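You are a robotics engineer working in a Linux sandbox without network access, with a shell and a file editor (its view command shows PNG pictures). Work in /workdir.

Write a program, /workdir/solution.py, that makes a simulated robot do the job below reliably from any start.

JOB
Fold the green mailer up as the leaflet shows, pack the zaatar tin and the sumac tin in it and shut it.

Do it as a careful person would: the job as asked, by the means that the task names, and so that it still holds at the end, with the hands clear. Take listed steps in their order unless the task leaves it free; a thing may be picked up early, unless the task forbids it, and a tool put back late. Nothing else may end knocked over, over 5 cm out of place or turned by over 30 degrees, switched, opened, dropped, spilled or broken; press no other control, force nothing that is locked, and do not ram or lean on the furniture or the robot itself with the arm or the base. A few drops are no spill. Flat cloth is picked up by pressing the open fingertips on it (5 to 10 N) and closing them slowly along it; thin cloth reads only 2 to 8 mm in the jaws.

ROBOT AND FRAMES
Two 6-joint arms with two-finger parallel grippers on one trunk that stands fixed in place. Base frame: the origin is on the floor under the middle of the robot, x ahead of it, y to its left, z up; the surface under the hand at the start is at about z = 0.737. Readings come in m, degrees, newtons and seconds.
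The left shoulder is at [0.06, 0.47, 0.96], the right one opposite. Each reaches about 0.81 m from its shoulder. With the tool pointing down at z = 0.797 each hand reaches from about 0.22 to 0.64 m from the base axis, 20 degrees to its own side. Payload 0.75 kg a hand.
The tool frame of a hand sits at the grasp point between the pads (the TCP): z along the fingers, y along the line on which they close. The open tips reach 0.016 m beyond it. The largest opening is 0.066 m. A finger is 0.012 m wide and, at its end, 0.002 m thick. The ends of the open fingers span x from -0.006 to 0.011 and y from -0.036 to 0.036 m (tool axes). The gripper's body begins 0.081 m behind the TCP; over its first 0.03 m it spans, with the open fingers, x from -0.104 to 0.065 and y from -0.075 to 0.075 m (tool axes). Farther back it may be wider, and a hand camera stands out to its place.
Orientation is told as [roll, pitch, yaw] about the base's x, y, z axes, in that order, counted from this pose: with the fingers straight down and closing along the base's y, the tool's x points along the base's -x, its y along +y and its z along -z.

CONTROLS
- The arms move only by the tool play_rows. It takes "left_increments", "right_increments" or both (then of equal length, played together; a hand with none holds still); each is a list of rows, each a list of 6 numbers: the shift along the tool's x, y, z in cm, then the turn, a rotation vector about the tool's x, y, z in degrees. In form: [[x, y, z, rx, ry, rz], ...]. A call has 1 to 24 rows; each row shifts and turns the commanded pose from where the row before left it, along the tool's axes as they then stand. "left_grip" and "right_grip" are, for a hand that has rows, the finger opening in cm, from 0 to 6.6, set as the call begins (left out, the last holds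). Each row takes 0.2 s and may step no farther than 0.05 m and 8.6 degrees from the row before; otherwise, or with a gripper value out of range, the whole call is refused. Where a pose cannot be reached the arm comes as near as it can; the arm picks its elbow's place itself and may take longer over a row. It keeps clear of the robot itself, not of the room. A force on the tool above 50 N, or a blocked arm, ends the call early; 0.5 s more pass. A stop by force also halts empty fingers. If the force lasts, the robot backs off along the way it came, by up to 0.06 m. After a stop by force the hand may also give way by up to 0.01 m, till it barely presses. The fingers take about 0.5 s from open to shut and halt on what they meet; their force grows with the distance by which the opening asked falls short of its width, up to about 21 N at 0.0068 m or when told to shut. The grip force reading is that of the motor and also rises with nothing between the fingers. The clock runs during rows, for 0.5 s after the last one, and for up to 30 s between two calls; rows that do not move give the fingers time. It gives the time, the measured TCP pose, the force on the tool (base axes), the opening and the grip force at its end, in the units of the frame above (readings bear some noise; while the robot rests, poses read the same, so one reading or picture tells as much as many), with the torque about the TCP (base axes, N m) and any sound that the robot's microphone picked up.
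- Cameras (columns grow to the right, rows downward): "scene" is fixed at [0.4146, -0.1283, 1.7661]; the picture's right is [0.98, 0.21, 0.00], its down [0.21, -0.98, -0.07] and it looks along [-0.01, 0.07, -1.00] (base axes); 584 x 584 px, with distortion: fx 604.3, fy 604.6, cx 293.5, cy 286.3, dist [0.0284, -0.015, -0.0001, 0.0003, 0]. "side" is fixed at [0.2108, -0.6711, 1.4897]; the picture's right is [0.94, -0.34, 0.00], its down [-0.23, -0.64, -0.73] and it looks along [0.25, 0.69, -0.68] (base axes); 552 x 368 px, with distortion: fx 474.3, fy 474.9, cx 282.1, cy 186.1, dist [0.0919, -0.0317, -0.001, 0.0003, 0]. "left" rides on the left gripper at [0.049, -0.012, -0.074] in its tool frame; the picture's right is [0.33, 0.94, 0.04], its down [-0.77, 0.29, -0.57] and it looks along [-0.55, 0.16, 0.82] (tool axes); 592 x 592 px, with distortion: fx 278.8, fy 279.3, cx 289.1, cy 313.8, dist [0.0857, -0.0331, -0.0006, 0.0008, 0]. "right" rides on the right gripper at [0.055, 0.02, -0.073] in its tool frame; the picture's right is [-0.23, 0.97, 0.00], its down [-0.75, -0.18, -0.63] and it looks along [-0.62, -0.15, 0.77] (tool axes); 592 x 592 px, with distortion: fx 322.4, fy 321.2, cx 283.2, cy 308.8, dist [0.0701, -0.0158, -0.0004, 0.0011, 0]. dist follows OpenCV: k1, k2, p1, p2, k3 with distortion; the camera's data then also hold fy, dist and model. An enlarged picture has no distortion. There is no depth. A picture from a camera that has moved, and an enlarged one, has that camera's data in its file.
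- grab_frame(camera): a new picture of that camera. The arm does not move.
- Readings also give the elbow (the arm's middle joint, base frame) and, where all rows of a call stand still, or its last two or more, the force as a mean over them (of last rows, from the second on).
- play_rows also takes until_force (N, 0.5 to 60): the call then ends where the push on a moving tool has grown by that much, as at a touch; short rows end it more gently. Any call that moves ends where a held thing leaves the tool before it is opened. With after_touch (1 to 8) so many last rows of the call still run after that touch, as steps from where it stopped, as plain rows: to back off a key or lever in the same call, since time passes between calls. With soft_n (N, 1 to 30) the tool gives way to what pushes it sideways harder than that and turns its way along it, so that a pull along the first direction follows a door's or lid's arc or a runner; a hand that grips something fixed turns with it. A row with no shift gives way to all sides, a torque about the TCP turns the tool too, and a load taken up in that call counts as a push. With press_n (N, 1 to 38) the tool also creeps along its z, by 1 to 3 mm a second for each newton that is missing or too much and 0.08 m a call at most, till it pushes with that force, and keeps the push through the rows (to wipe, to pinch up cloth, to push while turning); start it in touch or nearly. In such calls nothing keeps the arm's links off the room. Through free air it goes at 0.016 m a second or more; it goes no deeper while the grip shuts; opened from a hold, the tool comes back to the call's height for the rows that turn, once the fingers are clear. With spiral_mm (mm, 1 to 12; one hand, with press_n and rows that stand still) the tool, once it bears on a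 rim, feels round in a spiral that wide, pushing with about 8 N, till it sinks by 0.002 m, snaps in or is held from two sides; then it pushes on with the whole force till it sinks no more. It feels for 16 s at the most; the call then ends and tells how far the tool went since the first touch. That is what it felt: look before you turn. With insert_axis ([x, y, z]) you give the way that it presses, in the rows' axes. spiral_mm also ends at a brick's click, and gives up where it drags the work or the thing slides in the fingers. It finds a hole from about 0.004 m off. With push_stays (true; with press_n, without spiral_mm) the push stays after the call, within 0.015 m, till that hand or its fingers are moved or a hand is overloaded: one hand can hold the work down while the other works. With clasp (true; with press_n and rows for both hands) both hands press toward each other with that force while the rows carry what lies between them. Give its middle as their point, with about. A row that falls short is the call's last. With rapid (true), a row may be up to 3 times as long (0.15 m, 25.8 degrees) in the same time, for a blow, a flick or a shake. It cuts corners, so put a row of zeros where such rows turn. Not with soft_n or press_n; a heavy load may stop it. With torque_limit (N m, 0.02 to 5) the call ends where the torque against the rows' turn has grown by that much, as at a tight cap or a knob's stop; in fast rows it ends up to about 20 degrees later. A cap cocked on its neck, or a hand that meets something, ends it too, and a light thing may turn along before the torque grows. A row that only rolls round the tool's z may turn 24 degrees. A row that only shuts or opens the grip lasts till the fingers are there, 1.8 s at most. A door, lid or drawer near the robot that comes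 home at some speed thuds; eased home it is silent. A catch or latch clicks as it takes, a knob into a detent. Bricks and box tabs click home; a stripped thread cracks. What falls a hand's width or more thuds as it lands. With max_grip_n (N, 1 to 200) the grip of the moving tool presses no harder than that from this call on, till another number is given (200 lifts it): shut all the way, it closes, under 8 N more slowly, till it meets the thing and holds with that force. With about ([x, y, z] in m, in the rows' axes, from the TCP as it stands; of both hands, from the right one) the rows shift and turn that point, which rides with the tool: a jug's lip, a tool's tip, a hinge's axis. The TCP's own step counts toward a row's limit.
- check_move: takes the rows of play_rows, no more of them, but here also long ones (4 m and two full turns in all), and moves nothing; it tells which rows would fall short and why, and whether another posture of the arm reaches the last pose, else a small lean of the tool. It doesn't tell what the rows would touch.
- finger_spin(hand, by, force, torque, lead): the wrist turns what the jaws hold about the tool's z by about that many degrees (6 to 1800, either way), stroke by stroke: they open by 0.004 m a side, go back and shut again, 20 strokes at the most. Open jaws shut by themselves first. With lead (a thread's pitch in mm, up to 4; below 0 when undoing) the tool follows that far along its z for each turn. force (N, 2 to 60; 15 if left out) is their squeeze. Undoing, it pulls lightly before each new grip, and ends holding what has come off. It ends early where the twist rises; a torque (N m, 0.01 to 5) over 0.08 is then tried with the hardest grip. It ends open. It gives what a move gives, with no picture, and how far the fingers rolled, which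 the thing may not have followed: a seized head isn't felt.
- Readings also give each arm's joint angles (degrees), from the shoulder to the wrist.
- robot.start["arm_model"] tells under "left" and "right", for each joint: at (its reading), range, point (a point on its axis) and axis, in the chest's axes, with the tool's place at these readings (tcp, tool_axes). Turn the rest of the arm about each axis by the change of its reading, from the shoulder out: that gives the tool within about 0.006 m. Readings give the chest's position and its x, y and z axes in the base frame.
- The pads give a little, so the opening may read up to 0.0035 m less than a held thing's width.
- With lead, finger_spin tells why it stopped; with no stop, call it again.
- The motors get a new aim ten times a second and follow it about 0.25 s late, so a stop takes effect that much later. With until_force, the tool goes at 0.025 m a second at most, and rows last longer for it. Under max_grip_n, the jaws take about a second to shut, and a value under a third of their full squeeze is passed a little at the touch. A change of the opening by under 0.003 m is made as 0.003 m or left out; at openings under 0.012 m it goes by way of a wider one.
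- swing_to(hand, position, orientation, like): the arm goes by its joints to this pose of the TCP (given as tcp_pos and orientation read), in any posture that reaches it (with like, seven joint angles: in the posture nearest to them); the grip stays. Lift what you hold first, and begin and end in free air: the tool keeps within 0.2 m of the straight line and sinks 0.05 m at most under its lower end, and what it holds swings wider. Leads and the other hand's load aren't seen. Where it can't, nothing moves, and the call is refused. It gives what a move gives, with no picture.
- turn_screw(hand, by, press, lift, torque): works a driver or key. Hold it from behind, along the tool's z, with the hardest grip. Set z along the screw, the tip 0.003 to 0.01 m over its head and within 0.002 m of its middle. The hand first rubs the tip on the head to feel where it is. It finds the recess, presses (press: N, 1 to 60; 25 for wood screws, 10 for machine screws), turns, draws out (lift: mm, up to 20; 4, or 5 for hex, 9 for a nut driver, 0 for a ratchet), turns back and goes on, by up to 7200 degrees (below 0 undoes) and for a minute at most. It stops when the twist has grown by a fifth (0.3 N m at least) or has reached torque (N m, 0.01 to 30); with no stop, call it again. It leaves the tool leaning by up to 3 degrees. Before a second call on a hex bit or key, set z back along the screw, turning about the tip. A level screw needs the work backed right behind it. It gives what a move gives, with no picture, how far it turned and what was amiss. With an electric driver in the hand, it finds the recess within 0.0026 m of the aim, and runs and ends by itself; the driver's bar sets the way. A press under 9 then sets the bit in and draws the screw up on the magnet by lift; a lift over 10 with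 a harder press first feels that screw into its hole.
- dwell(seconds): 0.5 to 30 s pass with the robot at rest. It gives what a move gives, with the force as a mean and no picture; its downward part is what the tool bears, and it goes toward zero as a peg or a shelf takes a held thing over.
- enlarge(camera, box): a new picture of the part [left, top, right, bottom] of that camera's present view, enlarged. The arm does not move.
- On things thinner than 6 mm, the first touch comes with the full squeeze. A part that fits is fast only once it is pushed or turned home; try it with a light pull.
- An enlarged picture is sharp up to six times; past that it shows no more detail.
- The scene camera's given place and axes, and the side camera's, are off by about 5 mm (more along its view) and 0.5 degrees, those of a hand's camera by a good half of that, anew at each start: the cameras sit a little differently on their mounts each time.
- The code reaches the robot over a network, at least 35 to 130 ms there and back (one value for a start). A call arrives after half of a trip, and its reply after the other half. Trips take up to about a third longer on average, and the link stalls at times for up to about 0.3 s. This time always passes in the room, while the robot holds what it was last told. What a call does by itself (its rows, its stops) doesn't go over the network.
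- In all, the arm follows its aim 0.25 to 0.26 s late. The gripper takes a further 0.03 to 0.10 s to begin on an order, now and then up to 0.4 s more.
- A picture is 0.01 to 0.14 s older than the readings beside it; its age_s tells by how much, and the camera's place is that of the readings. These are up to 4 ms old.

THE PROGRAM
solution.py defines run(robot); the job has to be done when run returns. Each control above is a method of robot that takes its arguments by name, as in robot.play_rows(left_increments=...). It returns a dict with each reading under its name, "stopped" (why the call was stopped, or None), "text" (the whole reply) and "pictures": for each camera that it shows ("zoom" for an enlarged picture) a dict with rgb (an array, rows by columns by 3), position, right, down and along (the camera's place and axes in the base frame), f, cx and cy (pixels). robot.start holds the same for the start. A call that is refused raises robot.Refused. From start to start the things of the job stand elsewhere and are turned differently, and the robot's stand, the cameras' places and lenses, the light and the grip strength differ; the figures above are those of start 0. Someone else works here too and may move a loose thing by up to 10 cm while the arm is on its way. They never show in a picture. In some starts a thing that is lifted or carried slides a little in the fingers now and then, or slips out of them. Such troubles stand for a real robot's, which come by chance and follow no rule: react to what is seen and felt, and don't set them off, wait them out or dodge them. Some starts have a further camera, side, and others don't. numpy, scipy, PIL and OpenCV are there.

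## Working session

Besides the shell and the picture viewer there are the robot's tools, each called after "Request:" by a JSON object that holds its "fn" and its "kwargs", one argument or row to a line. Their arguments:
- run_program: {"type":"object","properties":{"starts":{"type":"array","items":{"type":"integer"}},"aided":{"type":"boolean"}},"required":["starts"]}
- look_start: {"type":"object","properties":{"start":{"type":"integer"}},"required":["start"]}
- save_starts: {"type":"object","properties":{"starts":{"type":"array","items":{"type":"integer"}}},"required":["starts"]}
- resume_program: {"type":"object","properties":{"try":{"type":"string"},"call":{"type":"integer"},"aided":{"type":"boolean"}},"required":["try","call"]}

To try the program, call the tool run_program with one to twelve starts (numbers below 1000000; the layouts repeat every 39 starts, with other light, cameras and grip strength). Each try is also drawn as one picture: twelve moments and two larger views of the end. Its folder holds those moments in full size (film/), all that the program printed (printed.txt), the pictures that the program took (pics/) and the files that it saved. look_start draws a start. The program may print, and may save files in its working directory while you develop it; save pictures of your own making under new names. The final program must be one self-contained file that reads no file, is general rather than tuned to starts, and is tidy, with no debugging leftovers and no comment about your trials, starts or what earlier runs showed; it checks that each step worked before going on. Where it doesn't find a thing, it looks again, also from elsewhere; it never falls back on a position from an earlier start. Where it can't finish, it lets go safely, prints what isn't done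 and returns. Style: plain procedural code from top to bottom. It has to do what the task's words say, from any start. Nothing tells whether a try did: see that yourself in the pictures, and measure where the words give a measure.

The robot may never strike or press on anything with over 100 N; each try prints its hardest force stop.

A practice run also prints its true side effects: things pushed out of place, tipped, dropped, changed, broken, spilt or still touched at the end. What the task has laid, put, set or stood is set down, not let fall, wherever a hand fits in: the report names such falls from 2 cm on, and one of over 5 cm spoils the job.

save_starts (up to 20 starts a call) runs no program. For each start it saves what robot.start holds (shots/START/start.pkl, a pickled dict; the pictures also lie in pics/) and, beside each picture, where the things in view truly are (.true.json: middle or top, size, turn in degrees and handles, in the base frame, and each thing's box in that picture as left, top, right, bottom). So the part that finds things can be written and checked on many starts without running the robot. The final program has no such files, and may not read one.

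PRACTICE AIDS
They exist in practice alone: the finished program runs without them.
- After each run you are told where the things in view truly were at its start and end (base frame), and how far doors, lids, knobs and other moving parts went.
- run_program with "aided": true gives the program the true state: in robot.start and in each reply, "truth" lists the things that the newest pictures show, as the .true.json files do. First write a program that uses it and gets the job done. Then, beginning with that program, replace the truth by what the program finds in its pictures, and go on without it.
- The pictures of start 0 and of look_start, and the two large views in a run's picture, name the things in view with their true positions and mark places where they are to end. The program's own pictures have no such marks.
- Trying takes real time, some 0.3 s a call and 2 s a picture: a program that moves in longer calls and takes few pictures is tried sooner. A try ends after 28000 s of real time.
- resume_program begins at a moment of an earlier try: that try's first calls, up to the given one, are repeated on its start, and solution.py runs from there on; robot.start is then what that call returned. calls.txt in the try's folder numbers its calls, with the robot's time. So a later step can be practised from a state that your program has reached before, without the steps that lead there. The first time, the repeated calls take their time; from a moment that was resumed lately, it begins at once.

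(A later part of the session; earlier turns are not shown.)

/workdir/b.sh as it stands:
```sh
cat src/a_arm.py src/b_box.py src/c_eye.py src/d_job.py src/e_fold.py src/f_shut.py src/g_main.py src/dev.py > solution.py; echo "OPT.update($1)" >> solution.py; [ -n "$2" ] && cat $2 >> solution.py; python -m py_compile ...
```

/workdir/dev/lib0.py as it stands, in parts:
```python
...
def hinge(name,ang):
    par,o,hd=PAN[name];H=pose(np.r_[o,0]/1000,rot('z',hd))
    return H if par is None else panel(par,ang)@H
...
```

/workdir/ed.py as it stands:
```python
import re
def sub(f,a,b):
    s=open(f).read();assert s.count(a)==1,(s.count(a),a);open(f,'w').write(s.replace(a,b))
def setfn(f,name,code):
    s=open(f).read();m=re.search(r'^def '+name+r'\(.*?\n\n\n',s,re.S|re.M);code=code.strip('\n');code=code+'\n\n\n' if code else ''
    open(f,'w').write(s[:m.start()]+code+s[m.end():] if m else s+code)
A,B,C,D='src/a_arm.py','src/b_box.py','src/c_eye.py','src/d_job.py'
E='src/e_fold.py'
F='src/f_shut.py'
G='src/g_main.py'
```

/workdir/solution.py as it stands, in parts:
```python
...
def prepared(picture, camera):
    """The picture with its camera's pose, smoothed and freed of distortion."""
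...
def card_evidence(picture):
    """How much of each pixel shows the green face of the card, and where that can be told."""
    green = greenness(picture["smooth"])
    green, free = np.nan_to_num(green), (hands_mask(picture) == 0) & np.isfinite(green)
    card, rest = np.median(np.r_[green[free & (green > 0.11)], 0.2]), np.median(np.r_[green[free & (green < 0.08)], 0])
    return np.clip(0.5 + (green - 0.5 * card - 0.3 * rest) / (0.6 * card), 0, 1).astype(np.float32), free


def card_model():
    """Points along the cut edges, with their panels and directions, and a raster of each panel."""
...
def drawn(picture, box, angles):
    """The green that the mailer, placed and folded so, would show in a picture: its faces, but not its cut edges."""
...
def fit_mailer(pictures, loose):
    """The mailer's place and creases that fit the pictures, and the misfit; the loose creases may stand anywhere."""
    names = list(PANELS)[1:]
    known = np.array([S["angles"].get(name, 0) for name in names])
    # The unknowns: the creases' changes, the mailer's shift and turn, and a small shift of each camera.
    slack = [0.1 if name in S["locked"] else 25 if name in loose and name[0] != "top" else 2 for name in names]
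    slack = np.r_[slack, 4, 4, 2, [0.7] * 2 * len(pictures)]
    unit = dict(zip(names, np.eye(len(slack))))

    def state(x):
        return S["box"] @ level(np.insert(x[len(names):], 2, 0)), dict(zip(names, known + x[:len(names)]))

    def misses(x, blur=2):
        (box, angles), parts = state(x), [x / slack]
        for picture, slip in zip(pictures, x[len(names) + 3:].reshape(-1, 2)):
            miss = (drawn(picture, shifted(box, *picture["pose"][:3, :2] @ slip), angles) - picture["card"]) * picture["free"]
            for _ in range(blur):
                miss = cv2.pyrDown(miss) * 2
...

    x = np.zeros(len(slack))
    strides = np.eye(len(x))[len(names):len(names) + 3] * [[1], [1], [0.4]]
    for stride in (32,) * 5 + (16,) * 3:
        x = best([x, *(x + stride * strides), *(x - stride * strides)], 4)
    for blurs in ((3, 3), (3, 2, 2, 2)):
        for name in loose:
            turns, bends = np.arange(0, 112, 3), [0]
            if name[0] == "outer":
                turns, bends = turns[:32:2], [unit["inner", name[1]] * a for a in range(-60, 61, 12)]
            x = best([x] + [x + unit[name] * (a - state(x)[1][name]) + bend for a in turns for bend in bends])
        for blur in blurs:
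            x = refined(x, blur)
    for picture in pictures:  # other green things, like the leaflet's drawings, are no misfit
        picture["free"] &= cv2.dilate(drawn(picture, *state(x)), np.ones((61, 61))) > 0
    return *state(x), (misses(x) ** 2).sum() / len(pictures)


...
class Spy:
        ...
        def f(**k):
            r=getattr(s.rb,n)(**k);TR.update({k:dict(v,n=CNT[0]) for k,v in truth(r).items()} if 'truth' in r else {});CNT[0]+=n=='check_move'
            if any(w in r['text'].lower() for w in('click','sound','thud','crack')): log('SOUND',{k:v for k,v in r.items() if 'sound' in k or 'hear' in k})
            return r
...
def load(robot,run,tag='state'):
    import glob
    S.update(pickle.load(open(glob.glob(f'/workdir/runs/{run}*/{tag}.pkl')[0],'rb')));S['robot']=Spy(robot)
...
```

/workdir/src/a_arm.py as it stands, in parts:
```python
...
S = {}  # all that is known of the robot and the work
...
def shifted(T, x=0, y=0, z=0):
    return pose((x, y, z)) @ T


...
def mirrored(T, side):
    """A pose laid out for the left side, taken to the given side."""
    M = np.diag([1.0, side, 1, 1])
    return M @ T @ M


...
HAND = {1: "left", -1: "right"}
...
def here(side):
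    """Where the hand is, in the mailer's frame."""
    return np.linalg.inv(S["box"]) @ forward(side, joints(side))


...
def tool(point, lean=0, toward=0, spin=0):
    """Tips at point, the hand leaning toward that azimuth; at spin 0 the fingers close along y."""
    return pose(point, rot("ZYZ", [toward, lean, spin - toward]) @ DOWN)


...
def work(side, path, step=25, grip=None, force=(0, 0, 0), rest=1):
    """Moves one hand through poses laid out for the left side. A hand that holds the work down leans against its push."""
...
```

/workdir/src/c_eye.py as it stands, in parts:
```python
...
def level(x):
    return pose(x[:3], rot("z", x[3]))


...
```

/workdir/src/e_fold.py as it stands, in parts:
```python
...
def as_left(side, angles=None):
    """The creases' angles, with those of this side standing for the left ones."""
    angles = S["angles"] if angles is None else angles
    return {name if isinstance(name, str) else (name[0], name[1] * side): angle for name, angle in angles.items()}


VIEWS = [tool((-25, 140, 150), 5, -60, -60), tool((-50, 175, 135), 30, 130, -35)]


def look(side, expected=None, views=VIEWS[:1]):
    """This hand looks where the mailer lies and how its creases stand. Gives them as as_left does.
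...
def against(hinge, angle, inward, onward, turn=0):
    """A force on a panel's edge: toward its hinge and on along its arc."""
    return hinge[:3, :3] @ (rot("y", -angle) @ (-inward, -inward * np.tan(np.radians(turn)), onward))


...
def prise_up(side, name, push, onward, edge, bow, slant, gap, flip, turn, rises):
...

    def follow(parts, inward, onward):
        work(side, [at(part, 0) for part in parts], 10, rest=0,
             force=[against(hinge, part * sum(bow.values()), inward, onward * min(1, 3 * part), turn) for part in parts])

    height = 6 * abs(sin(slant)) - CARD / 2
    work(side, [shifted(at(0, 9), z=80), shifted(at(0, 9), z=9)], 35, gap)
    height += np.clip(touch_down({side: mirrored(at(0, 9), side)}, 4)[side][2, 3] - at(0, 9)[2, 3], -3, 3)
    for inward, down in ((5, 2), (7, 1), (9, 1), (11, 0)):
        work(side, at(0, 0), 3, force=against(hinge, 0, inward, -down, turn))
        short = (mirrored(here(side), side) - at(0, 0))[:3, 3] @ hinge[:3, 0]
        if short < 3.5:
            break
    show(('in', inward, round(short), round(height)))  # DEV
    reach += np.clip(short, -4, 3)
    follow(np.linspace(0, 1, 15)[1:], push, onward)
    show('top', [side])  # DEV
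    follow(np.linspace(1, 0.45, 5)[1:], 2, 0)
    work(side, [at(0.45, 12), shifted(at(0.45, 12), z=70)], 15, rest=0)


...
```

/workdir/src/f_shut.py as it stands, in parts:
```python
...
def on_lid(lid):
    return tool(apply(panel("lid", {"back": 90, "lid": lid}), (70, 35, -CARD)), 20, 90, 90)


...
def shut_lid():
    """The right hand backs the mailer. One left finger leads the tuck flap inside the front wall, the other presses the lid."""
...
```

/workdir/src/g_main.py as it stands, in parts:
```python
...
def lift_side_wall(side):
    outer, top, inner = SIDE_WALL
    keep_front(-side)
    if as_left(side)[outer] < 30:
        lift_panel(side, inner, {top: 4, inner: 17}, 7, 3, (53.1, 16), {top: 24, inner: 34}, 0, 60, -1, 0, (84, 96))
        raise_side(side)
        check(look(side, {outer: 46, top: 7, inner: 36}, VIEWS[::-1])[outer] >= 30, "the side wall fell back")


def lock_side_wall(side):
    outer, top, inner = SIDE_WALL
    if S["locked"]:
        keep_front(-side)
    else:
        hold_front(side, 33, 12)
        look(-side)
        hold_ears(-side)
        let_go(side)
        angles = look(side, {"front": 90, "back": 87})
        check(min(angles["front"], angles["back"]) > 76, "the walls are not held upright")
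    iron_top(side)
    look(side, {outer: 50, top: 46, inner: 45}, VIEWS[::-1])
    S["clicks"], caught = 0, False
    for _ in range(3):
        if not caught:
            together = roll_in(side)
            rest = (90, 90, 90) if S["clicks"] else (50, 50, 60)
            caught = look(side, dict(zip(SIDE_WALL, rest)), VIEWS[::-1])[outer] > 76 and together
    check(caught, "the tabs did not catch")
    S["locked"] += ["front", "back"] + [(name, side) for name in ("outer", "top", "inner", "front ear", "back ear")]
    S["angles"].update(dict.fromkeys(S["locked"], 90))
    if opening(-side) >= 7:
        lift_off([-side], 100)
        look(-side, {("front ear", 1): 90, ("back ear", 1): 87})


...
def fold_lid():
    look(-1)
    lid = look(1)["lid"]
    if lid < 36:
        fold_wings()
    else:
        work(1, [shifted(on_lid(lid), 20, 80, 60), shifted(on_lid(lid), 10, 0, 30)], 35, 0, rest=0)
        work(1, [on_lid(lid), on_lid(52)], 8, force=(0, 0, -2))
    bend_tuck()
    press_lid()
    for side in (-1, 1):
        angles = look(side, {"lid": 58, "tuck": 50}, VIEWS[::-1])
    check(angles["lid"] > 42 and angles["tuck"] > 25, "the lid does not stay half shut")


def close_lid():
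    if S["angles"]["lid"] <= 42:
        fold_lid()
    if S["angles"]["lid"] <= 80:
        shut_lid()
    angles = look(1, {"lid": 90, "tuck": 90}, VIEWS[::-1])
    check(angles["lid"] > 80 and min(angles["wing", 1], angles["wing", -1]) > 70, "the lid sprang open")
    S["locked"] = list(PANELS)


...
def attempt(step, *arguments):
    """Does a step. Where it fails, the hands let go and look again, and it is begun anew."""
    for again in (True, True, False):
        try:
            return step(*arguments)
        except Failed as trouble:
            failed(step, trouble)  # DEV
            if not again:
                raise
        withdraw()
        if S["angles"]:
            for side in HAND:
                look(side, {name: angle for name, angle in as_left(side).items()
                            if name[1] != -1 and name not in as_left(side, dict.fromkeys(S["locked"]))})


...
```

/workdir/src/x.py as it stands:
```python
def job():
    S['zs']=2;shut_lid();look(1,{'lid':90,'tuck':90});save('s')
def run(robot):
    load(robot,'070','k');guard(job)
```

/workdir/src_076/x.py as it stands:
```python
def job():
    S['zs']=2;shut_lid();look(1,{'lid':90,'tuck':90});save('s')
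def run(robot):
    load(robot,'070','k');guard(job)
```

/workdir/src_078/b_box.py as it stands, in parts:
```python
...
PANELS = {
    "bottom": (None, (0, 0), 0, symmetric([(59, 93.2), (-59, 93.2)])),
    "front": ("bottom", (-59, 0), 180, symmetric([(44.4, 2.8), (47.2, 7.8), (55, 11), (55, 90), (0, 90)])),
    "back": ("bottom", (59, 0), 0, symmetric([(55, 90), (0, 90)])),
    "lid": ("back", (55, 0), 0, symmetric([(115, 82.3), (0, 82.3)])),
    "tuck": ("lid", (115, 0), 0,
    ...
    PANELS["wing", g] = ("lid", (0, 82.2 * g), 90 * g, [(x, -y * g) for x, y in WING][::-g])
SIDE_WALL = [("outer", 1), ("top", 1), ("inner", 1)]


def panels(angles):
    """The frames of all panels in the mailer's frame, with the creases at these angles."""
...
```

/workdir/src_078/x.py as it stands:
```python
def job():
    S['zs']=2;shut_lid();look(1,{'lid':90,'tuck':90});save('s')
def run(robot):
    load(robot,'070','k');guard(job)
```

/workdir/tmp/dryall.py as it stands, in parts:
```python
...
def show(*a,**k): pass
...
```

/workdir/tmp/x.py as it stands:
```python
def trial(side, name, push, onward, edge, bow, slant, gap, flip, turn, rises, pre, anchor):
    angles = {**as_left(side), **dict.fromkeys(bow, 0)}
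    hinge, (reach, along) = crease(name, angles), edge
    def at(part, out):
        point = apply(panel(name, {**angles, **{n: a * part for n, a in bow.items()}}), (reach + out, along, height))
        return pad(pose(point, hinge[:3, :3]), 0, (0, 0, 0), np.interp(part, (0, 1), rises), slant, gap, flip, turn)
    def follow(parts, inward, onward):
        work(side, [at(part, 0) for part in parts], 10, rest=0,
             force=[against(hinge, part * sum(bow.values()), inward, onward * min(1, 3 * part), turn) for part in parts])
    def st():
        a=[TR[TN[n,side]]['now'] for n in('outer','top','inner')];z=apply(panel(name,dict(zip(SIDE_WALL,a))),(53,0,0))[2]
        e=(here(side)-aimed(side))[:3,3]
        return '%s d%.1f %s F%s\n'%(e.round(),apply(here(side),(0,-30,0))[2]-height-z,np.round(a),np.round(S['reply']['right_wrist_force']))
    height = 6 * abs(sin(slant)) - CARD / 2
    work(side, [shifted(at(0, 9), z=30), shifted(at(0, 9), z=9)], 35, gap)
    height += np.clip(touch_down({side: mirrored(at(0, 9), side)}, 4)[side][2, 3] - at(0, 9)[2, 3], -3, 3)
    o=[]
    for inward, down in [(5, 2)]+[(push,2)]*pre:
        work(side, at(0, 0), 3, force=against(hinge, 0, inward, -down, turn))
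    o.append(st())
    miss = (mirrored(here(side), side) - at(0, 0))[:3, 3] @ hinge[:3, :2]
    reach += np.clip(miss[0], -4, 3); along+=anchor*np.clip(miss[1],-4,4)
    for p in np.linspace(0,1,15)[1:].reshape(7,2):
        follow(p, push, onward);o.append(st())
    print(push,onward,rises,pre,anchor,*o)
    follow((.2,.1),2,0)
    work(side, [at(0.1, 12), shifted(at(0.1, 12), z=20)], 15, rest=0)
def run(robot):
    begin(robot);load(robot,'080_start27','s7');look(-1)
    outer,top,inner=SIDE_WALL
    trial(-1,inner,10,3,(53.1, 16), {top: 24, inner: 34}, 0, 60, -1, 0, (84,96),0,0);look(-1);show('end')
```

Request:
{"fn": "resume_program", "kwargs": {
  "try": "080_start27",
  "call": 366,
  "aided": true
}}

```text
start 27: the program ran to its end; ended at 483 s after 34 calls; force stops 0; side effects: parcel front is still touched; picture: runs/083_start27/film.png
truly, at the start (base frame, m): green mailer middle [0.327, -0.068, 0.741], turned -85.0 degrees; zaatar tin middle [0.282, 0.284, 0.764], turned -113.0 degrees; green mailer inside top [0.331, -0.067, 0.742], turned -85.0 degrees; sumac tin middle [0.355, 0.295, 0.764], turned 153.0 degrees; green mailer front wall middle [0.241, -0.075, 0.741], turned to 0.0 degrees (shut 90.0, open 0.0); narrow beech board middle [0.328, 0.286, 0.744], turned 80.0 degrees; green mailer left outer wall middle [0.317, 0.053, 0.741], turned to -0.0 degrees (shut 90.0, open 0.0); green mailer left front ear middle [0.233, 0.041, 0.741], turned to -0.0 degrees (shut 90.0, open 0.0); green mailer back wall middle [0.414, -0.061, 0.741], turned to -0.0 degrees (shut 90.0, open 0.0); green mailer left wall top middle [0.315, 0.084, 0.741], turned to 0.0 degrees (shut 90.0, open 0.0); green mailer right front ear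 middle [0.252, -0.19, 0.741], turned to -0.0 degrees (shut 90.0, open 0.0); green mailer right outer wall middle [0.337, -0.188, 0.741], turned to -0.0 degrees (shut 90.0, open 0.0); green mailer left back ear middle [0.403, 0.055, 0.741], turned to 0.0 degrees (shut 90.0, open 0.0); green mailer left inner wall middle [0.312, 0.114, 0.741], turned to 0.0 degrees (shut 90.0, open 0.0); green mailer right wall top middle [0.34, -0.219, 0.741], turned to 0.0 degrees (shut 90.0, open 0.0); green mailer right back ear middle [0.422, -0.176, 0.741], turned to 0.0 degrees (shut 90.0, open 0.0)
truly, at the end (base frame, m): green mailer middle [0.386, -0.031, 0.741], turned -92.0 degrees; zaatar tin middle [0.282, 0.284, 0.764], turned -113.0 degrees; green mailer inside top [0.39, -0.031, 0.742], turned -92.0 degrees; sumac tin middle [0.355, 0.295, 0.764], turned 153.0 degrees; green mailer left front ear middle [0.355, 0.06, 0.768], turned to 90.6 degrees (shut 90.0, open 0.0); green mailer front wall middle [0.326, -0.029, 0.768], turned to 88.5 degrees (shut 90.0, open 0.0); green mailer left outer wall middle [0.39, 0.09, 0.741], turned to 0.0 degrees (shut 90.0, open 0.0); green mailer left wall top middle [0.391, 0.121, 0.741], turned to -0.4 degrees (shut 90.0, open 0.0); green mailer left back ear middle [0.442, 0.058, 0.777], turned to 88.8 degrees (shut 90.0, open 0.0); green mailer left inner wall middle [0.392, 0.151, 0.741], turned to 0.4 degrees (shut 90.0, open 0.0); green mailer back wall middle [0.462, -0.033, 0.763], turned to 53.7 degrees (shut 90.0, open 0.0); green mailer right front ear middle [0.35, -0.12, 0.768], turned to 90.7 degrees (shut 90.0, open 0.0); green mailer right back ear middle [0.437, -0.124, 0.777], turned to 85.8 degrees (shut 90.0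, open 0.0); green mailer right lid wing middle [0.509, -0.137, 0.833], turned to 1.4 degrees (shut 90.0, open 0.0); green mailer right wall top middle [0.382, -0.183, 0.741], turned to -0.2 degrees (shut 90.0, open 0.0); green mailer right outer wall middle [0.383, -0.152, 0.741], turned to 0.4 degrees (shut 90.0, open 0.0)
truly, parts that move: green mailer front wall turns from 90 (shut) to 0 (open) degrees: 0 at the start, 0 to 89.5 on the way, 88.5 at the end; green mailer left outer wall turns from 90 (shut) to 0 (open) degrees: -0 at the start, -0 to 0.1 on the way, 0 at the end; green mailer left front ear turns from 90 (shut) to 0 (open) degrees: -0 at the start, -0 to 90.6 on the way, 90.6 at the end; green mailer back wall turns from 90 (shut) to 0 (open) degrees: -0 at the start, -0 to 53.7 on the way, 53.7 at the end; green mailer left wall top turns from 90 (shut) to 0 (open) degrees: 0 at the start, -0.4 to 0 on the way, -0.4 at the end; green mailer right front ear turns from 90 (shut) to 0 (open) degrees: -0 at the start, -0 to 90.7 on the way, 90.7 at the end; green mailer right outer wall turns from 90 (shut) to 0 (open) degrees: -0 at the start, -0 to 1.3 on the way, 0.4 at the end; green mailer left back ear turns from 90 (shut) to 0 (open) degrees: 0 at the start, 0 to 88.8 on the way, 88.8 at the end
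L20 166
10 3 (84, 96) 0 0 [-1. -2.  1.] d7.5 [ 0. -0.  0.] F[ -6. -11.   4.]
 [0. 0. 2.] d7.5 [1. 3. 3.] F[ -1. -12.  -5.]
 [0. 0. 2.] d6.2 [-0.  8.  8.] F[ -1. -12.  -4.]
 [-11.  23.   7.] d32.9 [ 0. -0. -0.] F[-1.  0. -5.]
 [-10.  21.   6.] d37.4 [ 0. -0. -0.] F[-4. -5.  2.]
 [-12.  20.   4.] d40.4 [ 0. -0. -0.] F[-5. -5.  2.]
 [-12.  18.   2.] d43.4 [ 0. -0. -0.] F[-5. -5.  1.]
 [-12.  17.   1.] d45.6 [ 0. -0. -0.] F[-5. -5.  1.]

L21 191
end  front=88 fearR=91
```

```bash
cd /workdir && python - <<'EOF'
s=open('tmp/x.py').read()
s=s.replace("(0,-30,0)","(0,30,0)").replace("[(5, 2)]+[(push,2)]*pre:","[(5,2),(2,7),(6,5)]:").replace("    o.append(st())\n    miss","        o.append(st())\n    miss").replace("inner,10,3","inner,8,3")
open('tmp/x.py','w').write(s)
EOF
sh b.sh "talk=1" tmp/x.py
```

```text
(no output)
```

Request:
{"fn": "resume_program", "kwargs": {
  "try": "080_start27",
  "call": 366,
  "aided": true
}}

```text
start 27: the program ran to its end; ended at 485 s after 38 calls; force stops 0; side effects: parcel front is still touched; picture: runs/084_start27/film.png
truly, at the start (base frame, m): green mailer middle [0.327, -0.068, 0.741], turned -85.0 degrees; zaatar tin middle [0.282, 0.284, 0.764], turned -113.0 degrees; green mailer inside top [0.331, -0.067, 0.742], turned -85.0 degrees; sumac tin middle [0.355, 0.295, 0.764], turned 153.0 degrees; green mailer front wall middle [0.241, -0.075, 0.741], turned to 0.0 degrees (shut 90.0, open 0.0); narrow beech board middle [0.328, 0.286, 0.744], turned 80.0 degrees; green mailer left outer wall middle [0.317, 0.053, 0.741], turned to -0.0 degrees (shut 90.0, open 0.0); green mailer left front ear middle [0.233, 0.041, 0.741], turned to -0.0 degrees (shut 90.0, open 0.0); green mailer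 back wall middle [0.414, -0.061, 0.741], turned to -0.0 degrees (shut 90.0, open 0.0); green mailer left wall top middle [0.315, 0.084, 0.741], turned to 0.0 degrees (shut 90.0, open 0.0); green mailer right front ear middle [0.252, -0.19, 0.741], turned to -0.0 degrees (shut 90.0, open 0.0); green mailer right outer wall middle [0.337, -0.188, 0.741], turned to -0.0 degrees (shut 90.0, open 0.0); green mailer left back ear middle [0.403, 0.055, 0.741], turned to 0.0 degrees (shut 90.0, open 0.0); green mailer left inner wall middle [0.312, 0.114, 0.741], turned to 0.0 degrees (shut 90.0, open 0.0); green mailer right wall top middle [0.34, -0.219, 0.741], turned to 0.0 degrees (shut 90.0, open 0.0); green mailer right back ear middle [0.422, -0.176, 0.741], turned to 0.0 degrees (shut 90.0, open 0.0)
truly, at the end (base frame, m): green mailer middle [0.387, -0.03, 0.741], turned -91.0 degrees; zaatar tin middle [0.282, 0.284, 0.764], turned -113.0 degrees; green mailer inside top [0.391, -0.03, 0.742], turned -91.0 degrees; sumac tin middle [0.355, 0.295, 0.764], turned 153.0 degrees; green mailer left front ear middle [0.355, 0.061, 0.768], turned to 90.6 degrees (shut 90.0, open 0.0); green mailer front wall middle [0.327, -0.028, 0.768], turned to 88.7 degrees (shut 90.0, open 0.0); green mailer left outer wall middle [0.389, 0.091, 0.741], turned to 0.0 degrees (shut 90.0, open 0.0); green mailer left wall top middle [0.39, 0.122, 0.741], turned to -0.4 degrees (shut 90.0, open 0.0); green mailer left back ear middle [0.442, 0.059, 0.777], turned to 88.8 degrees (shut 90.0, open 0.0); green mailer left inner wall middle [0.391, 0.152, 0.741], turned to 0.4 degrees (shut 90.0, open 0.0); green mailer back wall middle [0.462, -0.032, 0.763], turned to 53.7 degrees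 (shut 90.0, open 0.0); green mailer right front ear middle [0.351, -0.119, 0.768], turned to 90.7 degrees (shut 90.0, open 0.0); green mailer right back ear middle [0.438, -0.123, 0.777], turned to 85.8 degrees (shut 90.0, open 0.0); green mailer right inner wall middle [0.382, -0.211, 0.749], turned to 16.1 degrees (shut 90.0, open 0.0); green mailer right wall top middle [0.383, -0.182, 0.741], turned to 1.0 degrees (shut 90.0, open 0.0); green mailer right outer wall middle [0.384, -0.151, 0.741], turned to 0.1 degrees (shut 90.0, open 0.0)
truly, parts that move: green mailer front wall turns from 90 (shut) to 0 (open) degrees: 0 at the start, 0 to 89.7 on the way, 88.7 at the end; green mailer left outer wall turns from 90 (shut) to 0 (open) degrees: -0 at the start, -0 to 0.1 on the way, 0 at the end; green mailer left front ear turns from 90 (shut) to 0 (open) degrees: -0 at the start, -0 to 90.6 on the way, 90.6 at the end; green mailer back wall turns from 90 (shut) to 0 (open) degrees: -0 at the start, -0 to 53.7 on the way, 53.7 at the end; green mailer left wall top turns from 90 (shut) to 0 (open) degrees: 0 at the start, -0.4 to 0 on the way, -0.4 at the end; green mailer right front ear turns from 90 (shut) to 0 (open) degrees: -0 at the start, -0 to 90.7 on the way, 90.7 at the end; green mailer right outer wall turns from 90 (shut) to 0 (open) degrees: -0 at the start, -0 to 2.7 on the way, 0.1 at the end; green mailer left back ear turns from 90 (shut) to 0 (open) degrees: 0 at the start, 0 to 88.8 on the way, 88.8 at the end
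L20 166
8 3 (84, 96) 0 0 [-1. -2.  1.] d1.4 [ 0. -0.  0.] F[ -6. -11.   5.]
 [-2. -3. -0.] d-0.0 [ 0. -0.  0.] F[ 3. -1.  5.]
 [-2. -1. -0.] d0.1 [ 0. -0.  0.] F[ -7. -12.   4.]
 [ 0. -0.  1.] d0.7 [3. 2. 1.] F[-1. -8. -6.]
 [1. 0. 2.] d1.2 [-0.  9.  9.] F[-1. -9. -4.]
 [1. 1. 3.] d1.7 [-0. 13. 13.] F[-2. -9. -3.]
 [1. 2. 3.] d2.2 [-0. 15. 19.] F[ -4. -14.   3.]
 [1. 3. 4.] d2.2 [-0. 15. 31.] F[ -5. -13.   7.]
 [0. 4. 4.] d2.9 [-0. 15. 40.] F[ -4. -12.   6.]
 [0. 5. 4.] d3.2 [-0. 15. 49.] F[-2. -9.  5.]

L21 innerR=1/16 200
end box[0,2,1,1,0] front=89 topR=1 innerR=16 fearR=91
```

```bash
cd /workdir && cat > tmp/e.py <<'EOF'
from ed import *
sub(E,'''    for inward, down in ((5, 2), (7, 1), (9, 1), (11, 0)):
        work(side, at(0, 0), 3, force=against(hinge, 0, inward, -down, turn))
        short = (mirrored(here(side), side) - at(0, 0))[:3, 3] @ hinge[:3, 0]
        if short < 3.5:
            break
    show(('in', inward, round(short), round(height)))  # DEV
    reach += np.clip(short, -4, 3)
''','''    for inward, down in ((5, 2), (7, 1), (9, 1), (11, 0)):
        if bear(inward, down) < 3.5:
            break
    bear(2, 7)  # seats the tip on the table, so that it takes the whole thickness of the edge
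    reach += np.clip(bear(6, 5), -4, 3)
    show(('in', inward, round(reach-edge[0]), round(height)))  # DEV
''')
sub(E,'''    def follow(parts, inward, onward):
''','''    def bear(inward, down):
        work(side, at(0, 0), 3, force=against(hinge, 0, inward, -down, turn))
        return (mirrored(here(side), side) - at(0, 0))[:3, 3] @ hinge[:3, 0]

    def follow(parts, inward, onward):
''')
sub(G,'{top: 4, inner: 17}, 7, 3,','{top: 4, inner: 17}, 8, 3,')
sub(G,'''            for side in HAND:
                look(side, {name: angle for name, angle in as_left(side).items()
                            if name[1] != -1 and name not in as_left(side, dict.fromkeys(S["locked"]))})
''','''            names = LID if step in (fold_lid, close_lid) else WALLS
            for side in HAND:
                locked = as_left(side, dict.fromkeys(S["locked"]))
                look(side, {name: as_left(side)[name] for name in names if name not in locked}, VIEWS[::-1])
''')
sub(B,'''SIDE_WALL = [("outer", 1), ("top", 1), ("inner", 1)]
''','''SIDE_WALL = [("outer", 1), ("top", 1), ("inner", 1)]
WALLS = ["front", "back", ("front ear", 1), ("back ear", 1)] + SIDE_WALL
LID = ["lid", "tuck", ("wing", 1)]
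''')
sub(G,'''S["locked"] += ["front", "back"] + [(name, side) for name in ("outer", "top", "inner", "front ear", "back ear")]''','''S["locked"] += as_left(side, dict.fromkeys(WALLS))''')
EOF
PYTHONPATH=. python tmp/e.py; for s in 17 13 30; do echo == $s; awk '/saved s14 /{p=1} p' runs/080_start$s/log.txt | grep -E '^L|^deep|^backed|^bent|^low|^FAIL|^home|^slid' | sed -E 's/ (top|inner)[LR]=[0-9\/]+//g' | cut -c1-110 | tail -n +3; done; grep -c sinks runs/080*/log.txt | tr '\n' ' '; grep -h "^('again'" runs/080*/log.txt | cut -c1-100
```

```text
== 17
L43 lid=52 wingL=88 wingR=94/88 [-3, -6, -1] 44
deep Le[1,1,-5]F[2,-2,6] box[-1,4,-3,2,0] lid=78 tuck=50 wingR=88
L44 lid=54 tuck=46/50 wingR=94/88 331
L45 lid=54? tuck=45/50 wingR=94/88 ERR[0.3 3.2 0.3]t0 [0, -3, 1] 213
backed Le[2,-3,1]F[-3,9,-1] Re[-2,-3,-1]F[9,6,-7] box[-1,8,-3,0,0] lid=51 wingR=88
bent Le[4,-2,3]F[-8,7,2] Re[0,-1,0]F[6,2,1] box[2,8,-3,0,0] lid=53 tuck=127
low Le[5,2,-2]F[-2,-2,5] Re[-1,-2,-1]F[-5,-5,4] box[1,8,-3,-1,0] lid=68 tuck=120
home Le[2,3,-3]F[-4,4,18]  lid=91 tuck=88
L46 lid=93? tuck=90? wingR=94/89 ERR[0.2 5.1 0. ]t0 [-5, -1, -2] 115
L47 wingR=94/89 [-2, 5, 0] 24
home [-60.2   4.2   0. ] 1
slid Le[-6,6,0]F[-7,10,31] box[363,-8,733,0,0]
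home [ 0.7 -1.4  0. ] -1
== 13
L45 lid=57 wingL=88 wingR=88 ERR[ 2.9 -0.9 -0.9]t0 18
deep Le[1,2,-5]F[2,-3,6] box[3,1,-1,0,0] lid=79 tuck=50 wingL=88 wingR=88
L46 lid=63 tuck=49 [1, 3, -1] 168
L47 lid=63? tuck=51 ERR[-0.3  3.2 -0.8]t0 [0, -5, 0] 169
backed Le[0,0,-1]F[-2,8,1] Re[-2,1,1]F[9,6,-5] box[0,3,-1,0,0] lid=60
bent Le[3,-2,2]F[-9,9,2] Re[-1,2,0]F[7,1,1] box[2,3,-1,0,0] lid=56 tuck=129
low Le[0,1,-6]F[-3,0,4] Re[-1,1,0]F[8,4,2] box[1,3,-1,0,0] lid=75 tuck=116
home Le[4,3,-2]F[2,-5,9] box[0,4,-1,-2,0] lid=91 tuck=88
L48 lid=95? tuck=90? ERR[-0.6  4.5 -1.1]t0 75
L49 lid=95/91 [-4, 2, 0] 13
home [  -0.6 -215.2    0. ] 1
slid Le[-20,-25,0]F[6,-6,4] box[364,-137,742,-5,0]
home [ 9.  13.2  0. ] 0
== 30
L42 lid=54/51 wingL=88 wingR=93/88 ERR[ 3.4 -1.4 -0.6]t0 37
deep Le[-1,3,-3]F[2,-2,5] box[-3,5,-1,2,0] lid=76 tuck=51
L43 lid=58/51 tuck=96/51 wingR=95/88 414
L44 lid=53 tuck=49 wingR=95/88 [-1, -4, 0] 134
backed Le[-2,-1,3]F[-3,7,-1] Re[2,0,-1]F[10,6,-5] box[-2,7,-1,1,0] lid=51
bent Le[5,-1,5]F[-7,6,4] Re[1,0,-1]F[11,6,-6] box[-1,7,-1,0,0] tuck=125
low Le[5,5,-2]F[-2,0,6] Re[-1,0,0]F[8,4,-6] box[-3,9,-1,-2,0] lid=67 tuck=120
home Le[3,5,-4]F[5,-8,6] box[-7,8,-1,-1,0] lid=91 tuck=89 wingL=89 wingR=89
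L45 lid=101? tuck=90? wingR=95/89 ERR[ 1.2  4.3 -0.1]t0 [-4, -1, -2] 68
L46 lid=101/91 wingR=95/89 28
home [  -5.4 -193.9    0. ] 0
slid Le[-27,-28,0]F[2,-7,4] box[359,-127,736,-3,0]
home [13.4  8.8  0. ] 2
runs/080_start13/log.txt:0 runs/080_start15/log.txt:0 runs/080_start17/log.txt:3 runs/080_start2/log.txt:0 runs/080_start22/log.txt:0 runs/080_start27/log.txt:0 runs/080_start28/log.txt:0 runs/080_start30/log.txt:0 runs/080_start36/log.txt:0 runs/080_start9/log.txt:0 
```

```bash
cd /workdir && cat > tmp/e.py <<'EOF'
from ed import *
sub(C,'''            if name[0] == "outer":
                turns, bends = turns[:32:2], [unit["inner", name[1]] * a for a in range(-60, 61, 12)]
''','''            if name in beyond:
                turns, bends = turns[:32:2], [unit[beyond[name]] * a for a in range(-60, 61, 12)]
''')
sub(C,'''    unit = dict(zip(names, np.eye(len(slack))))
''','''    unit = dict(zip(names, np.eye(len(slack))))
    beyond = {"lid": "tuck", ("outer", 1): ("inner", 1), ("outer", -1): ("inner", -1)}  # creases that are sought together
''')
EOF
PYTHONPATH=. python tmp/e.py; sh b.sh ""; cat > tmp/v3.py <<'EOF'
import os;os.environ['OMP_NUM_THREADS']='1';os.environ['OPENBLAS_NUM_THREADS']='1'
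import sys,pickle,glob,time
exec(open('solution.py').read())
S['model']=card_model()
def hands_mask(p): return ~p['free']
def one(f):
    d=pickle.load(open(f,'rb'));S['box']=d['box']
    if sys.argv[2] not in str(d['tag']): return
    S['angles']=d['angles'];S['locked']=[k for k,v in d['angles'].items() if abs(v-90)<.3 and k not in d['tag'] and abs(d['angles'].get(('top',-1),0)-90)<1 and ('top',-1) not in d['tag']]
    P=[prepared(q,q['pose']) for q in d['pics']]
    for p in P: p['card'],p['free']=card_evidence(p)
    t=time.time();b,a,e=fit_mailer(P,d['tag'])
    return f[5:-4],round(e),'%.0fs'%(time.time()-t),*['%s=%.0f/%.0f'%(short(k),a[k],d['true'].get(k,-99)) for k in d['tag']]
from multiprocessing import Pool
for r in Pool(2).map(one,sorted(glob.glob(f'runs/{sys.argv[1]}*/look*.pkl')),1):
    if r: print(*r)
EOF
python tmp/v3.py 080 tuck | grep -v front=
```

```text
080_start13/look46 199 2s lid=72/60 tuck=-1/50
080_start13/look47 169 3s lid=63/-99 tuck=51/50
080_start13/look48 72 2s lid=93/-99 tuck=90/-99
080_start17/look44 331 2s lid=54/51 tuck=46/50
080_start17/look45 213 2s lid=54/-99 tuck=45/50
080_start17/look46 114 2s lid=97/-99 tuck=90/-99
080_start30/look43 413 2s lid=58/51 tuck=97/51
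080_start30/look44 134 2s lid=53/51 tuck=49/51
080_start30/look45 66 2s lid=95/-99 tuck=87/-99
```

```bash
cd /workdir && cat > tmp/v1.py <<'EOF'
import sys,pickle
exec(open('solution.py').read())
S['model']=card_model()
def hands_mask(p): return ~p['free']
out=[]
for a in sys.argv[1:]:
    r,n=a.split(':');d=pickle.load(open(f'runs/{r}/look{int(n):02d}.pkl','rb'))
    for q in d['pics']:
        p=prepared(q,q['pose']);card,free=card_evidence(p)
        g=drawn(p,d['box'],{**d['angles'],**d['true']})
        m=np.dstack([card*free,np.clip(g,0,1)*free,~free*.5])*255
        out.append(cv2.resize(np.vstack([np.nan_to_num(p['smooth']),m])[...,::-1],None,fx=.5,fy=.5))
cv2.imwrite('tmp/m.png',np.hstack(out).astype('u1'))
EOF
python tmp/v1.py 080_start30:43 080_start30:44
```

```text
(no output)
```

View /workdir/tmp/m.png

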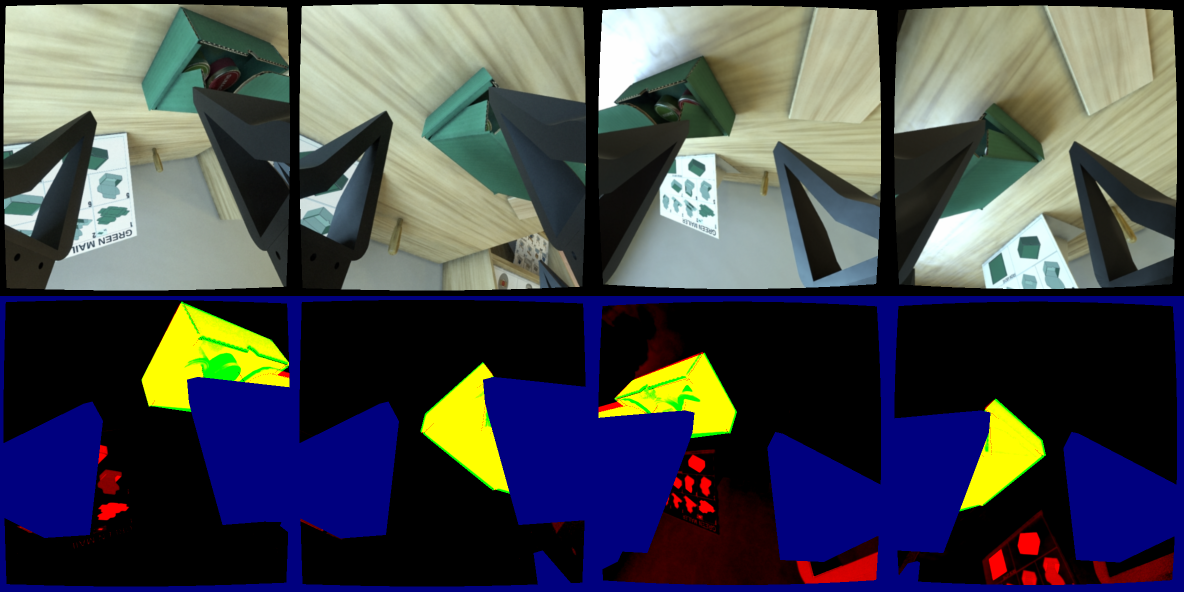

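```bash
cd /workdir && cat > tmp/e.py <<'EOF'
from ed import *
sub(E,'''tool((-50, 175, 135), 30, 130, -35)]
''','''tool((-50, 175, 135), 30, 130, -35)]
LID_VIEWS = [tool((-30, 190, 90), 45, 90, 0), tool((-30, 175, 110), 30, 130, 0)]
''')
sub(G,'{"lid": 58, "tuck": 50}, VIEWS[::-1])','{"lid": 54, "tuck": 50}, LID_VIEWS)')
sub(G,'{"lid": 90, "tuck": 90}, VIEWS[::-1])','{"lid": 90, "tuck": 90}, LID_VIEWS)')
sub(G,'names = LID if step in (fold_lid, close_lid) else WALLS','names, views = (LID, LID_VIEWS + VIEWS[:1]) if step in (fold_lid, close_lid) else (WALLS, VIEWS[::-1])')
sub(G,'if name not in locked}, VIEWS[::-1])','if name not in locked}, views)')
EOF
PYTHONPATH=. python tmp/e.py; cat > tmp/t13.py <<'EOF'
exec(open('src/fake.py').read())
def zshow(*a): pass
def check(*a): pass
S['box']=level((375,0,743,0));S['clicks']=0
S['angles']=dict.fromkeys(list(PANELS)[1:],90);S['angles'].update(lid=54,tuck=50);S['lim']=12
work(-1,VIEWS[0]);work(1,shifted(on_lid(52), 20, 80, 60),grip=0)
for g in(-1,1): work(g,LID_VIEWS,grip=66)
print('shut');shut_lid();S['angles'].update(lid=90,tuck=90);print('look');work(1,LID_VIEWS,grip=66)
EOF
python tmp/t13.py | cut -c1-150;  python tmp/dryall.py -35 | cut -c1-140
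```

```text
shut
5 shut_lid R:back=(-1,tf+,1) R:lid=(0,tf+,1) R:wingR=(10,f+,1)
7 follow L:tuck=(-1,tf-,0) R:back=(-1,tf+,0) R:lid=(0,tf+,0) R:wingR=(10,f+,0) L:lid=(0,tf+,7)
8 follow L:lid=(-1,tf+,0) L:tuck=(-1,f-,0) R:back=(-1,tf+,0) R:lid=(0,tf+,0) R:wingR=(10,f+,0) L:front=(3,tf-,2)
9 follow L:front=(3,tf-,0) L:lid=(-1,f+,0) L:tuck=(-1,f+,0) R:back=(-1,tf+,0) R:lid=(0,tf+,0) R:wingR=(10,f+,0)
10 shut_lid L:front=(3,tf-,0) L:lid=(-1,f+,0) L:tuck=(-1,f+,0) R:back=(-1,tf+,0) R:lid=(0,tf+,0) R:wingR=(10,f+,0) R:hand=(28,d405,1) L:wingL=(4,cam,3
11 shut_lid L:front=(7,tf-,0) L:lid=(-1,f+,0) L:tuck=(-1,f-,0) L:wingL=(4,cam,0)
12 shut_lid R:back=(9,tf+,0) R:lid=(9,tf+,0) R:hand=(29,rail,1)
13 lift_off L:front=(7,tf-,0) L:lid=(-1,f+,0) L:tuck=(-1,f-,0) L:wingL=(4,cam,0)
look
-35 lift_back_wall hold_down L [('body', (12.0))]
-35 lift_back_wall lift_back_wall L [('body', (12.0))]
-35 fold_ears sweep_ear L [('body', (18.0))]
-35 fold_lid bend_tuck R [('q4', (123.0), (141.0))]
-35 push_box_aside push_box_aside L [('lean', (11.0), [-60.0, 79.0, 11.0, -14.0, 68.0, -147.0])]
```

```bash
cd /workdir && sh b.sh "stop=3"
```

```text
(no output)
```

Request:
{"fn": "run_program", "kwargs": {
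  "starts": [2,22,9,15,28,36,11,19,4,31],
  "aided": true
}}

```text
start 2: the program ran to its end; ended at 1156 s after 935 calls; force stops 0; side effects: none; picture: runs/085_start2/film.png
truly, at the start (base frame, m): green mailer middle [0.238, -0.083, 0.74], turned -77.0 degrees; zaatar tin middle [0.281, 0.164, 0.762], turned 154.0 degrees; green mailer inside top [0.242, -0.082, 0.741], turned -77.0 degrees; sumac tin middle [0.377, 0.149, 0.762], turned 38.0 degrees; narrow beech board middle [0.324, 0.178, 0.744], turned -97.0 degrees; green mailer left back ear middle [0.295, 0.05, 0.74], turned to 0.0 degrees (shut 90.0, open 0.0); green mailer left lid wing middle [0.384, 0.056, 0.74], turned to 0.0 degrees (shut 90.0, open 0.0); green mailer left inner wall middle [0.197, 0.095, 0.74], turned to 0.0 degrees (shut 90.0, open 0.0); green mailer right back ear middle [0.347, -0.176, 0.74], turned to 0.0 degrees (shut 90.0, open 0.0); green mailer left wall top middle [0.204, 0.065, 0.74], turned to 0.0 degrees (shut 90.0, open 0.0); green mailer back wall middle [0.323, -0.063, 0.74], turned to -0.0 degrees (shut 90.0, open 0.0); green mailer left outer wall middle [0.211, 0.035, 0.74], turned to -0.0 degrees (shut 90.0, open 0.0); green mailer right outer wall middle [0.265, -0.2, 0.74], turned to -0.0 degrees (shut 90.0, open 0.0); green mailer right lid wing middle [0.43, -0.143, 0.74], turned to 0.0 degrees (shut 90.0, open 0.0); green mailer right wall top middle [0.272, -0.231, 0.74], turned to 0.0 degrees (shut 90.0, open 0.0); green mailer lid middle [0.405, -0.044, 0.74], turned to -0.0 degrees (shut 90.0, open 0.0)
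truly, at the end (base frame, m): green mailer middle [0.368, -0.013, 0.74], turned -89.0 degrees; zaatar tin middle [0.378, -0.051, 0.755], turned 98.0 degrees; green mailer inside top [0.372, -0.013, 0.741], turned -89.0 degrees; sumac tin middle [0.375, 0.023, 0.755], turned -26.0 degrees; narrow beech board middle [0.319, 0.167, 0.744], turned -96.0 degrees; green mailer right wall top middle [0.369, -0.103, 0.795], turned to 89.1 degrees (shut 90.0, open 0.0); green mailer right outer wall middle [0.369, -0.106, 0.768], turned to 89.5 degrees (shut 90.0, open 0.0); green mailer right front ear middle [0.335, -0.103, 0.767], turned to 89.5 degrees (shut 90.0, open 0.0); green mailer left wall top middle [0.367, 0.077, 0.795], turned to 91.7 degrees (shut 90.0, open 0.0); green mailer right inner wall middle [0.368, -0.099, 0.768], turned to 90.1 degrees (shut 90.0, open 0.0); green mailer right lid wing middle [0.368, -0.095, 0.773], turned to 88.8 degrees (shut 90.0, open 0.0); green mailer right back ear middle [0.401, -0.103, 0.766], turned to 89.5 degrees (shut 90.0, open 0.0); green mailer left outer wall middle [0.367, 0.081, 0.768], turned to 89.5 degrees (shut 90.0, open 0.0); green mailer left inner wall middle [0.367, 0.074, 0.768], turned to 87.6 degrees (shut 90.0, open 0.0); green mailer left lid wing middle [0.367, 0.07, 0.773], turned to 88.8 degrees (shut 90.0, open 0.0); green mailer left back ear middle [0.399, 0.078, 0.766], turned to 89.5 degrees (shut 90.0, open 0.0)
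truly, parts that move: green mailer left back ear turns from 90 (shut) to 0 (open) degrees: 0 at the start, -1.1 to 165.2 on the way, 89.5 at the end; green mailer left lid wing turns from 90 (shut) to 0 (open) degrees: 0 at the start, -0.1 to 102.7 on the way, 88.8 at the end; green mailer left inner wall turns from 90 (shut) to 0 (open) degrees: 0 at the start, 0 to 109.8 on the way, 87.6 at the end; green mailer right back ear turns from 90 (shut) to 0 (open) degrees: 0 at the start, -1.3 to 167.2 on the way, 89.5 at the end; green mailer left wall top turns from 90 (shut) to 0 (open) degrees: 0 at the start, -0.4 to 91.9 on the way, 91.7 at the end; green mailer back wall turns from 90 (shut) to 0 (open) degrees: -0 at the start, -0 to 92.3 on the way, 91.3 at the end; green mailer left outer wall turns from 90 (shut) to 0 (open) degrees: -0 at the start, -0.8 to 90.5 on the way, 89.5 at the end; green mailer right outer wall turns from 90 (shut) to 0 (open) degrees: -0 at the start, -0 to 91.6 on the way, 89.5 at the end

start 22: the program ran to its end; ended at 1010 s after 896 calls; force stops 0; side effects: tin board was pushed out of place; parcel right roll is still touched; parcel right inner is still touched; parcel left front ear is still touched; parcel left back ear is still touched; picture: runs/085_start22/film.png
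truly, at the start (base frame, m): green mailer middle [0.337, -0.294, 0.742], turned -96.0 degrees; zaatar tin middle [0.349, -0.023, 0.765], turned 43.0 degrees; green mailer inside top [0.341, -0.294, 0.744], turned -96.0 degrees; sumac tin middle [0.458, -0.005, 0.765], turned -46.0 degrees; green mailer left inner wall middle [0.354, -0.112, 0.742], turned to 0.0 degrees (shut 90.0, open 0.0); narrow beech board middle [0.416, 0.007, 0.746], turned -79.0 degrees; green mailer left wall top middle [0.351, -0.143, 0.742], turned to 0.0 degrees (shut 90.0, open 0.0); green mailer left front ear middle [0.263, -0.17, 0.742], turned to -0.0 degrees (shut 90.0, open 0.0); green mailer left outer wall middle [0.348, -0.173, 0.742], turned to -0.0 degrees (shut 90.0, open 0.0); green mailer right back ear middle [0.41, -0.417, 0.742], turned to 0.0 degrees (shut 90.0, open 0.0); green mailer right wall top middle [0.322, -0.445, 0.742], turned to 0.0 degrees (shut 90.0, open 0.0); green mailer right outer wall middle [0.325, -0.414, 0.742], turned to -0.0 degrees (shut 90.0, open 0.0); green mailer right inner wall middle [0.319, -0.475, 0.742], turned to 0.0 degrees (shut 90.0, open 0.0); green mailer left back ear middle [0.433, -0.187, 0.742], turned to 0.0 degrees (shut 90.0, open 0.0); green mailer right lid wing middle [0.499, -0.412, 0.742], turned to 0.0 degrees (shut 90.0, open 0.0); green mailer right front ear middle [0.241, -0.401, 0.742], turned to -0.0 degrees (shut 90.0, open 0.0)
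truly, at the end (base frame, m): green mailer middle [0.379, -0.007, 0.742], turned -93.0 degrees; zaatar tin middle [0.351, 0.249, 0.765], turned 43.0 degrees; green mailer inside top [0.383, -0.007, 0.744], turned -93.0 degrees; sumac tin middle [0.459, 0.268, 0.765], turned -47.0 degrees; green mailer right inner wall middle [0.375, -0.078, 0.81], turned to 111.7 degrees (shut 90.0, open 0.0); green mailer right wall top middle [0.374, -0.102, 0.8], turned to -37.6 degrees (shut 90.0, open 0.0); green mailer right front ear middle [0.342, -0.095, 0.768], turned to 90.4 degrees (shut 90.0, open 0.0); green mailer right outer wall middle [0.374, -0.1, 0.77], turned to 90.5 degrees (shut 90.0, open 0.0); green mailer left back ear middle [0.42, 0.08, 0.771], turned to 90.2 degrees (shut 90.0, open 0.0); green mailer left front ear middle [0.352, 0.082, 0.768], turned to 96.3 degrees (shut 90.0, open 0.0); green mailer right back ear middle [0.41, -0.099, 0.771], turned to 90.8 degrees (shut 90.0, open 0.0); green mailer left outer wall middle [0.387, 0.114, 0.743], turned to 0.5 degrees (shut 90.0, open 0.0); green mailer front wall middle [0.321, -0.004, 0.77], turned to 91.5 degrees (shut 90.0, open 0.0); green mailer left lid wing middle [0.455, 0.091, 0.856], turned to 1.3 degrees (shut 90.0, open 0.0); green mailer left wall top middle [0.389, 0.144, 0.743], turned to 1.2 degrees (shut 90.0, open 0.0); green mailer back wall middle [0.441, -0.011, 0.77], turned to 84.6 degrees (shut 90.0, open 0.0)
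truly, parts that move: green mailer left inner wall turns from 90 (shut) to 0 (open) degrees: 0 at the start, 0 to 1.3 on the way, 1.2 at the end; green mailer left wall top turns from 90 (shut) to 0 (open) degrees: 0 at the start, -0.4 to 1.8 on the way, 1.2 at the end; green mailer left front ear turns from 90 (shut) to 0 (open) degrees: -0 at the start, -0 to 172 on the way, 96.3 at the end; green mailer left outer wall turns from 90 (shut) to 0 (open) degrees: -0 at the start, -0.6 to 12.6 on the way, 0.5 at the end; green mailer right back ear turns from 90 (shut) to 0 (open) degrees: 0 at the start, -0.7 to 161.6 on the way, 90.8 at the end; green mailer right wall top turns from 90 (shut) to 0 (open) degrees: 0 at the start, -37.6 to 75.7 on the way, -37.6 at the end; green mailer right outer wall turns from 90 (shut) to 0 (open) degrees: -0 at the start, -0 to 91.6 on the way, 90.5 at the end; green mailer right inner wall turns from 90 (shut) to 0 (open) degrees: 0 at the start, 0 to 136.4 on the way, 111.7 at the end
FAIL t 707.8 the inner wall does not go down lock_side_wall:1567 roll_in:1215
FAIL t 892.5 stopped in row 7 (right hand): the arm was blocked; the commanded pose is now the measured one lock_side_wall:1567 roll_in:1235 lift_off:328
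FAIL t 1010.0 the inner wall does not go down lock_side_wall:1567 roll_in:1215

start 9: the program ran to its end; ended at 1113 s after 974 calls; force stops 0; side effects: none; picture: runs/085_start9/film.png
truly, at the start (base frame, m): green mailer middle [0.274, -0.244, 0.733], turned -99.0 degrees; zaatar tin middle [0.331, 0.087, 0.755], turned 63.0 degrees; green mailer inside top [0.278, -0.245, 0.735], turned -99.0 degrees; sumac tin middle [0.432, 0.082, 0.755], turned -162.0 degrees; green mailer back wall middle [0.36, -0.257, 0.733], turned to -0.0 degrees (shut 90.0, open 0.0); green mailer lid middle [0.444, -0.27, 0.733], turned to -0.0 degrees (shut 90.0, open 0.0); green mailer right lid wing middle [0.43, -0.372, 0.733], turned to 0.0 degrees (shut 90.0, open 0.0); green mailer right back ear middle [0.341, -0.372, 0.733], turned to 0.0 degrees (shut 90.0, open 0.0); green mailer tuck flap middle [0.524, -0.283, 0.733], turned to -0.0 degrees (shut 90.0, open 0.0); green mailer right outer wall middle [0.256, -0.364, 0.733], turned to -0.0 degrees (shut 90.0, open 0.0); green mailer right wall top middle [0.251, -0.394, 0.733], turned to 0.0 degrees (shut 90.0, open 0.0); green mailer left lid wing middle [0.461, -0.17, 0.733], turned to 0.0 degrees (shut 90.0, open 0.0); green mailer left back ear middle [0.376, -0.143, 0.733], turned to 0.0 degrees (shut 90.0, open 0.0); green mailer right inner wall middle [0.246, -0.424, 0.733], turned to 0.0 degrees (shut 90.0, open 0.0); mailer leaflet middle [0.656, -0.295, 0.864], turned -102.0 degrees; narrow beech board middle [0.376, 0.082, 0.737], turned -111.0 degrees
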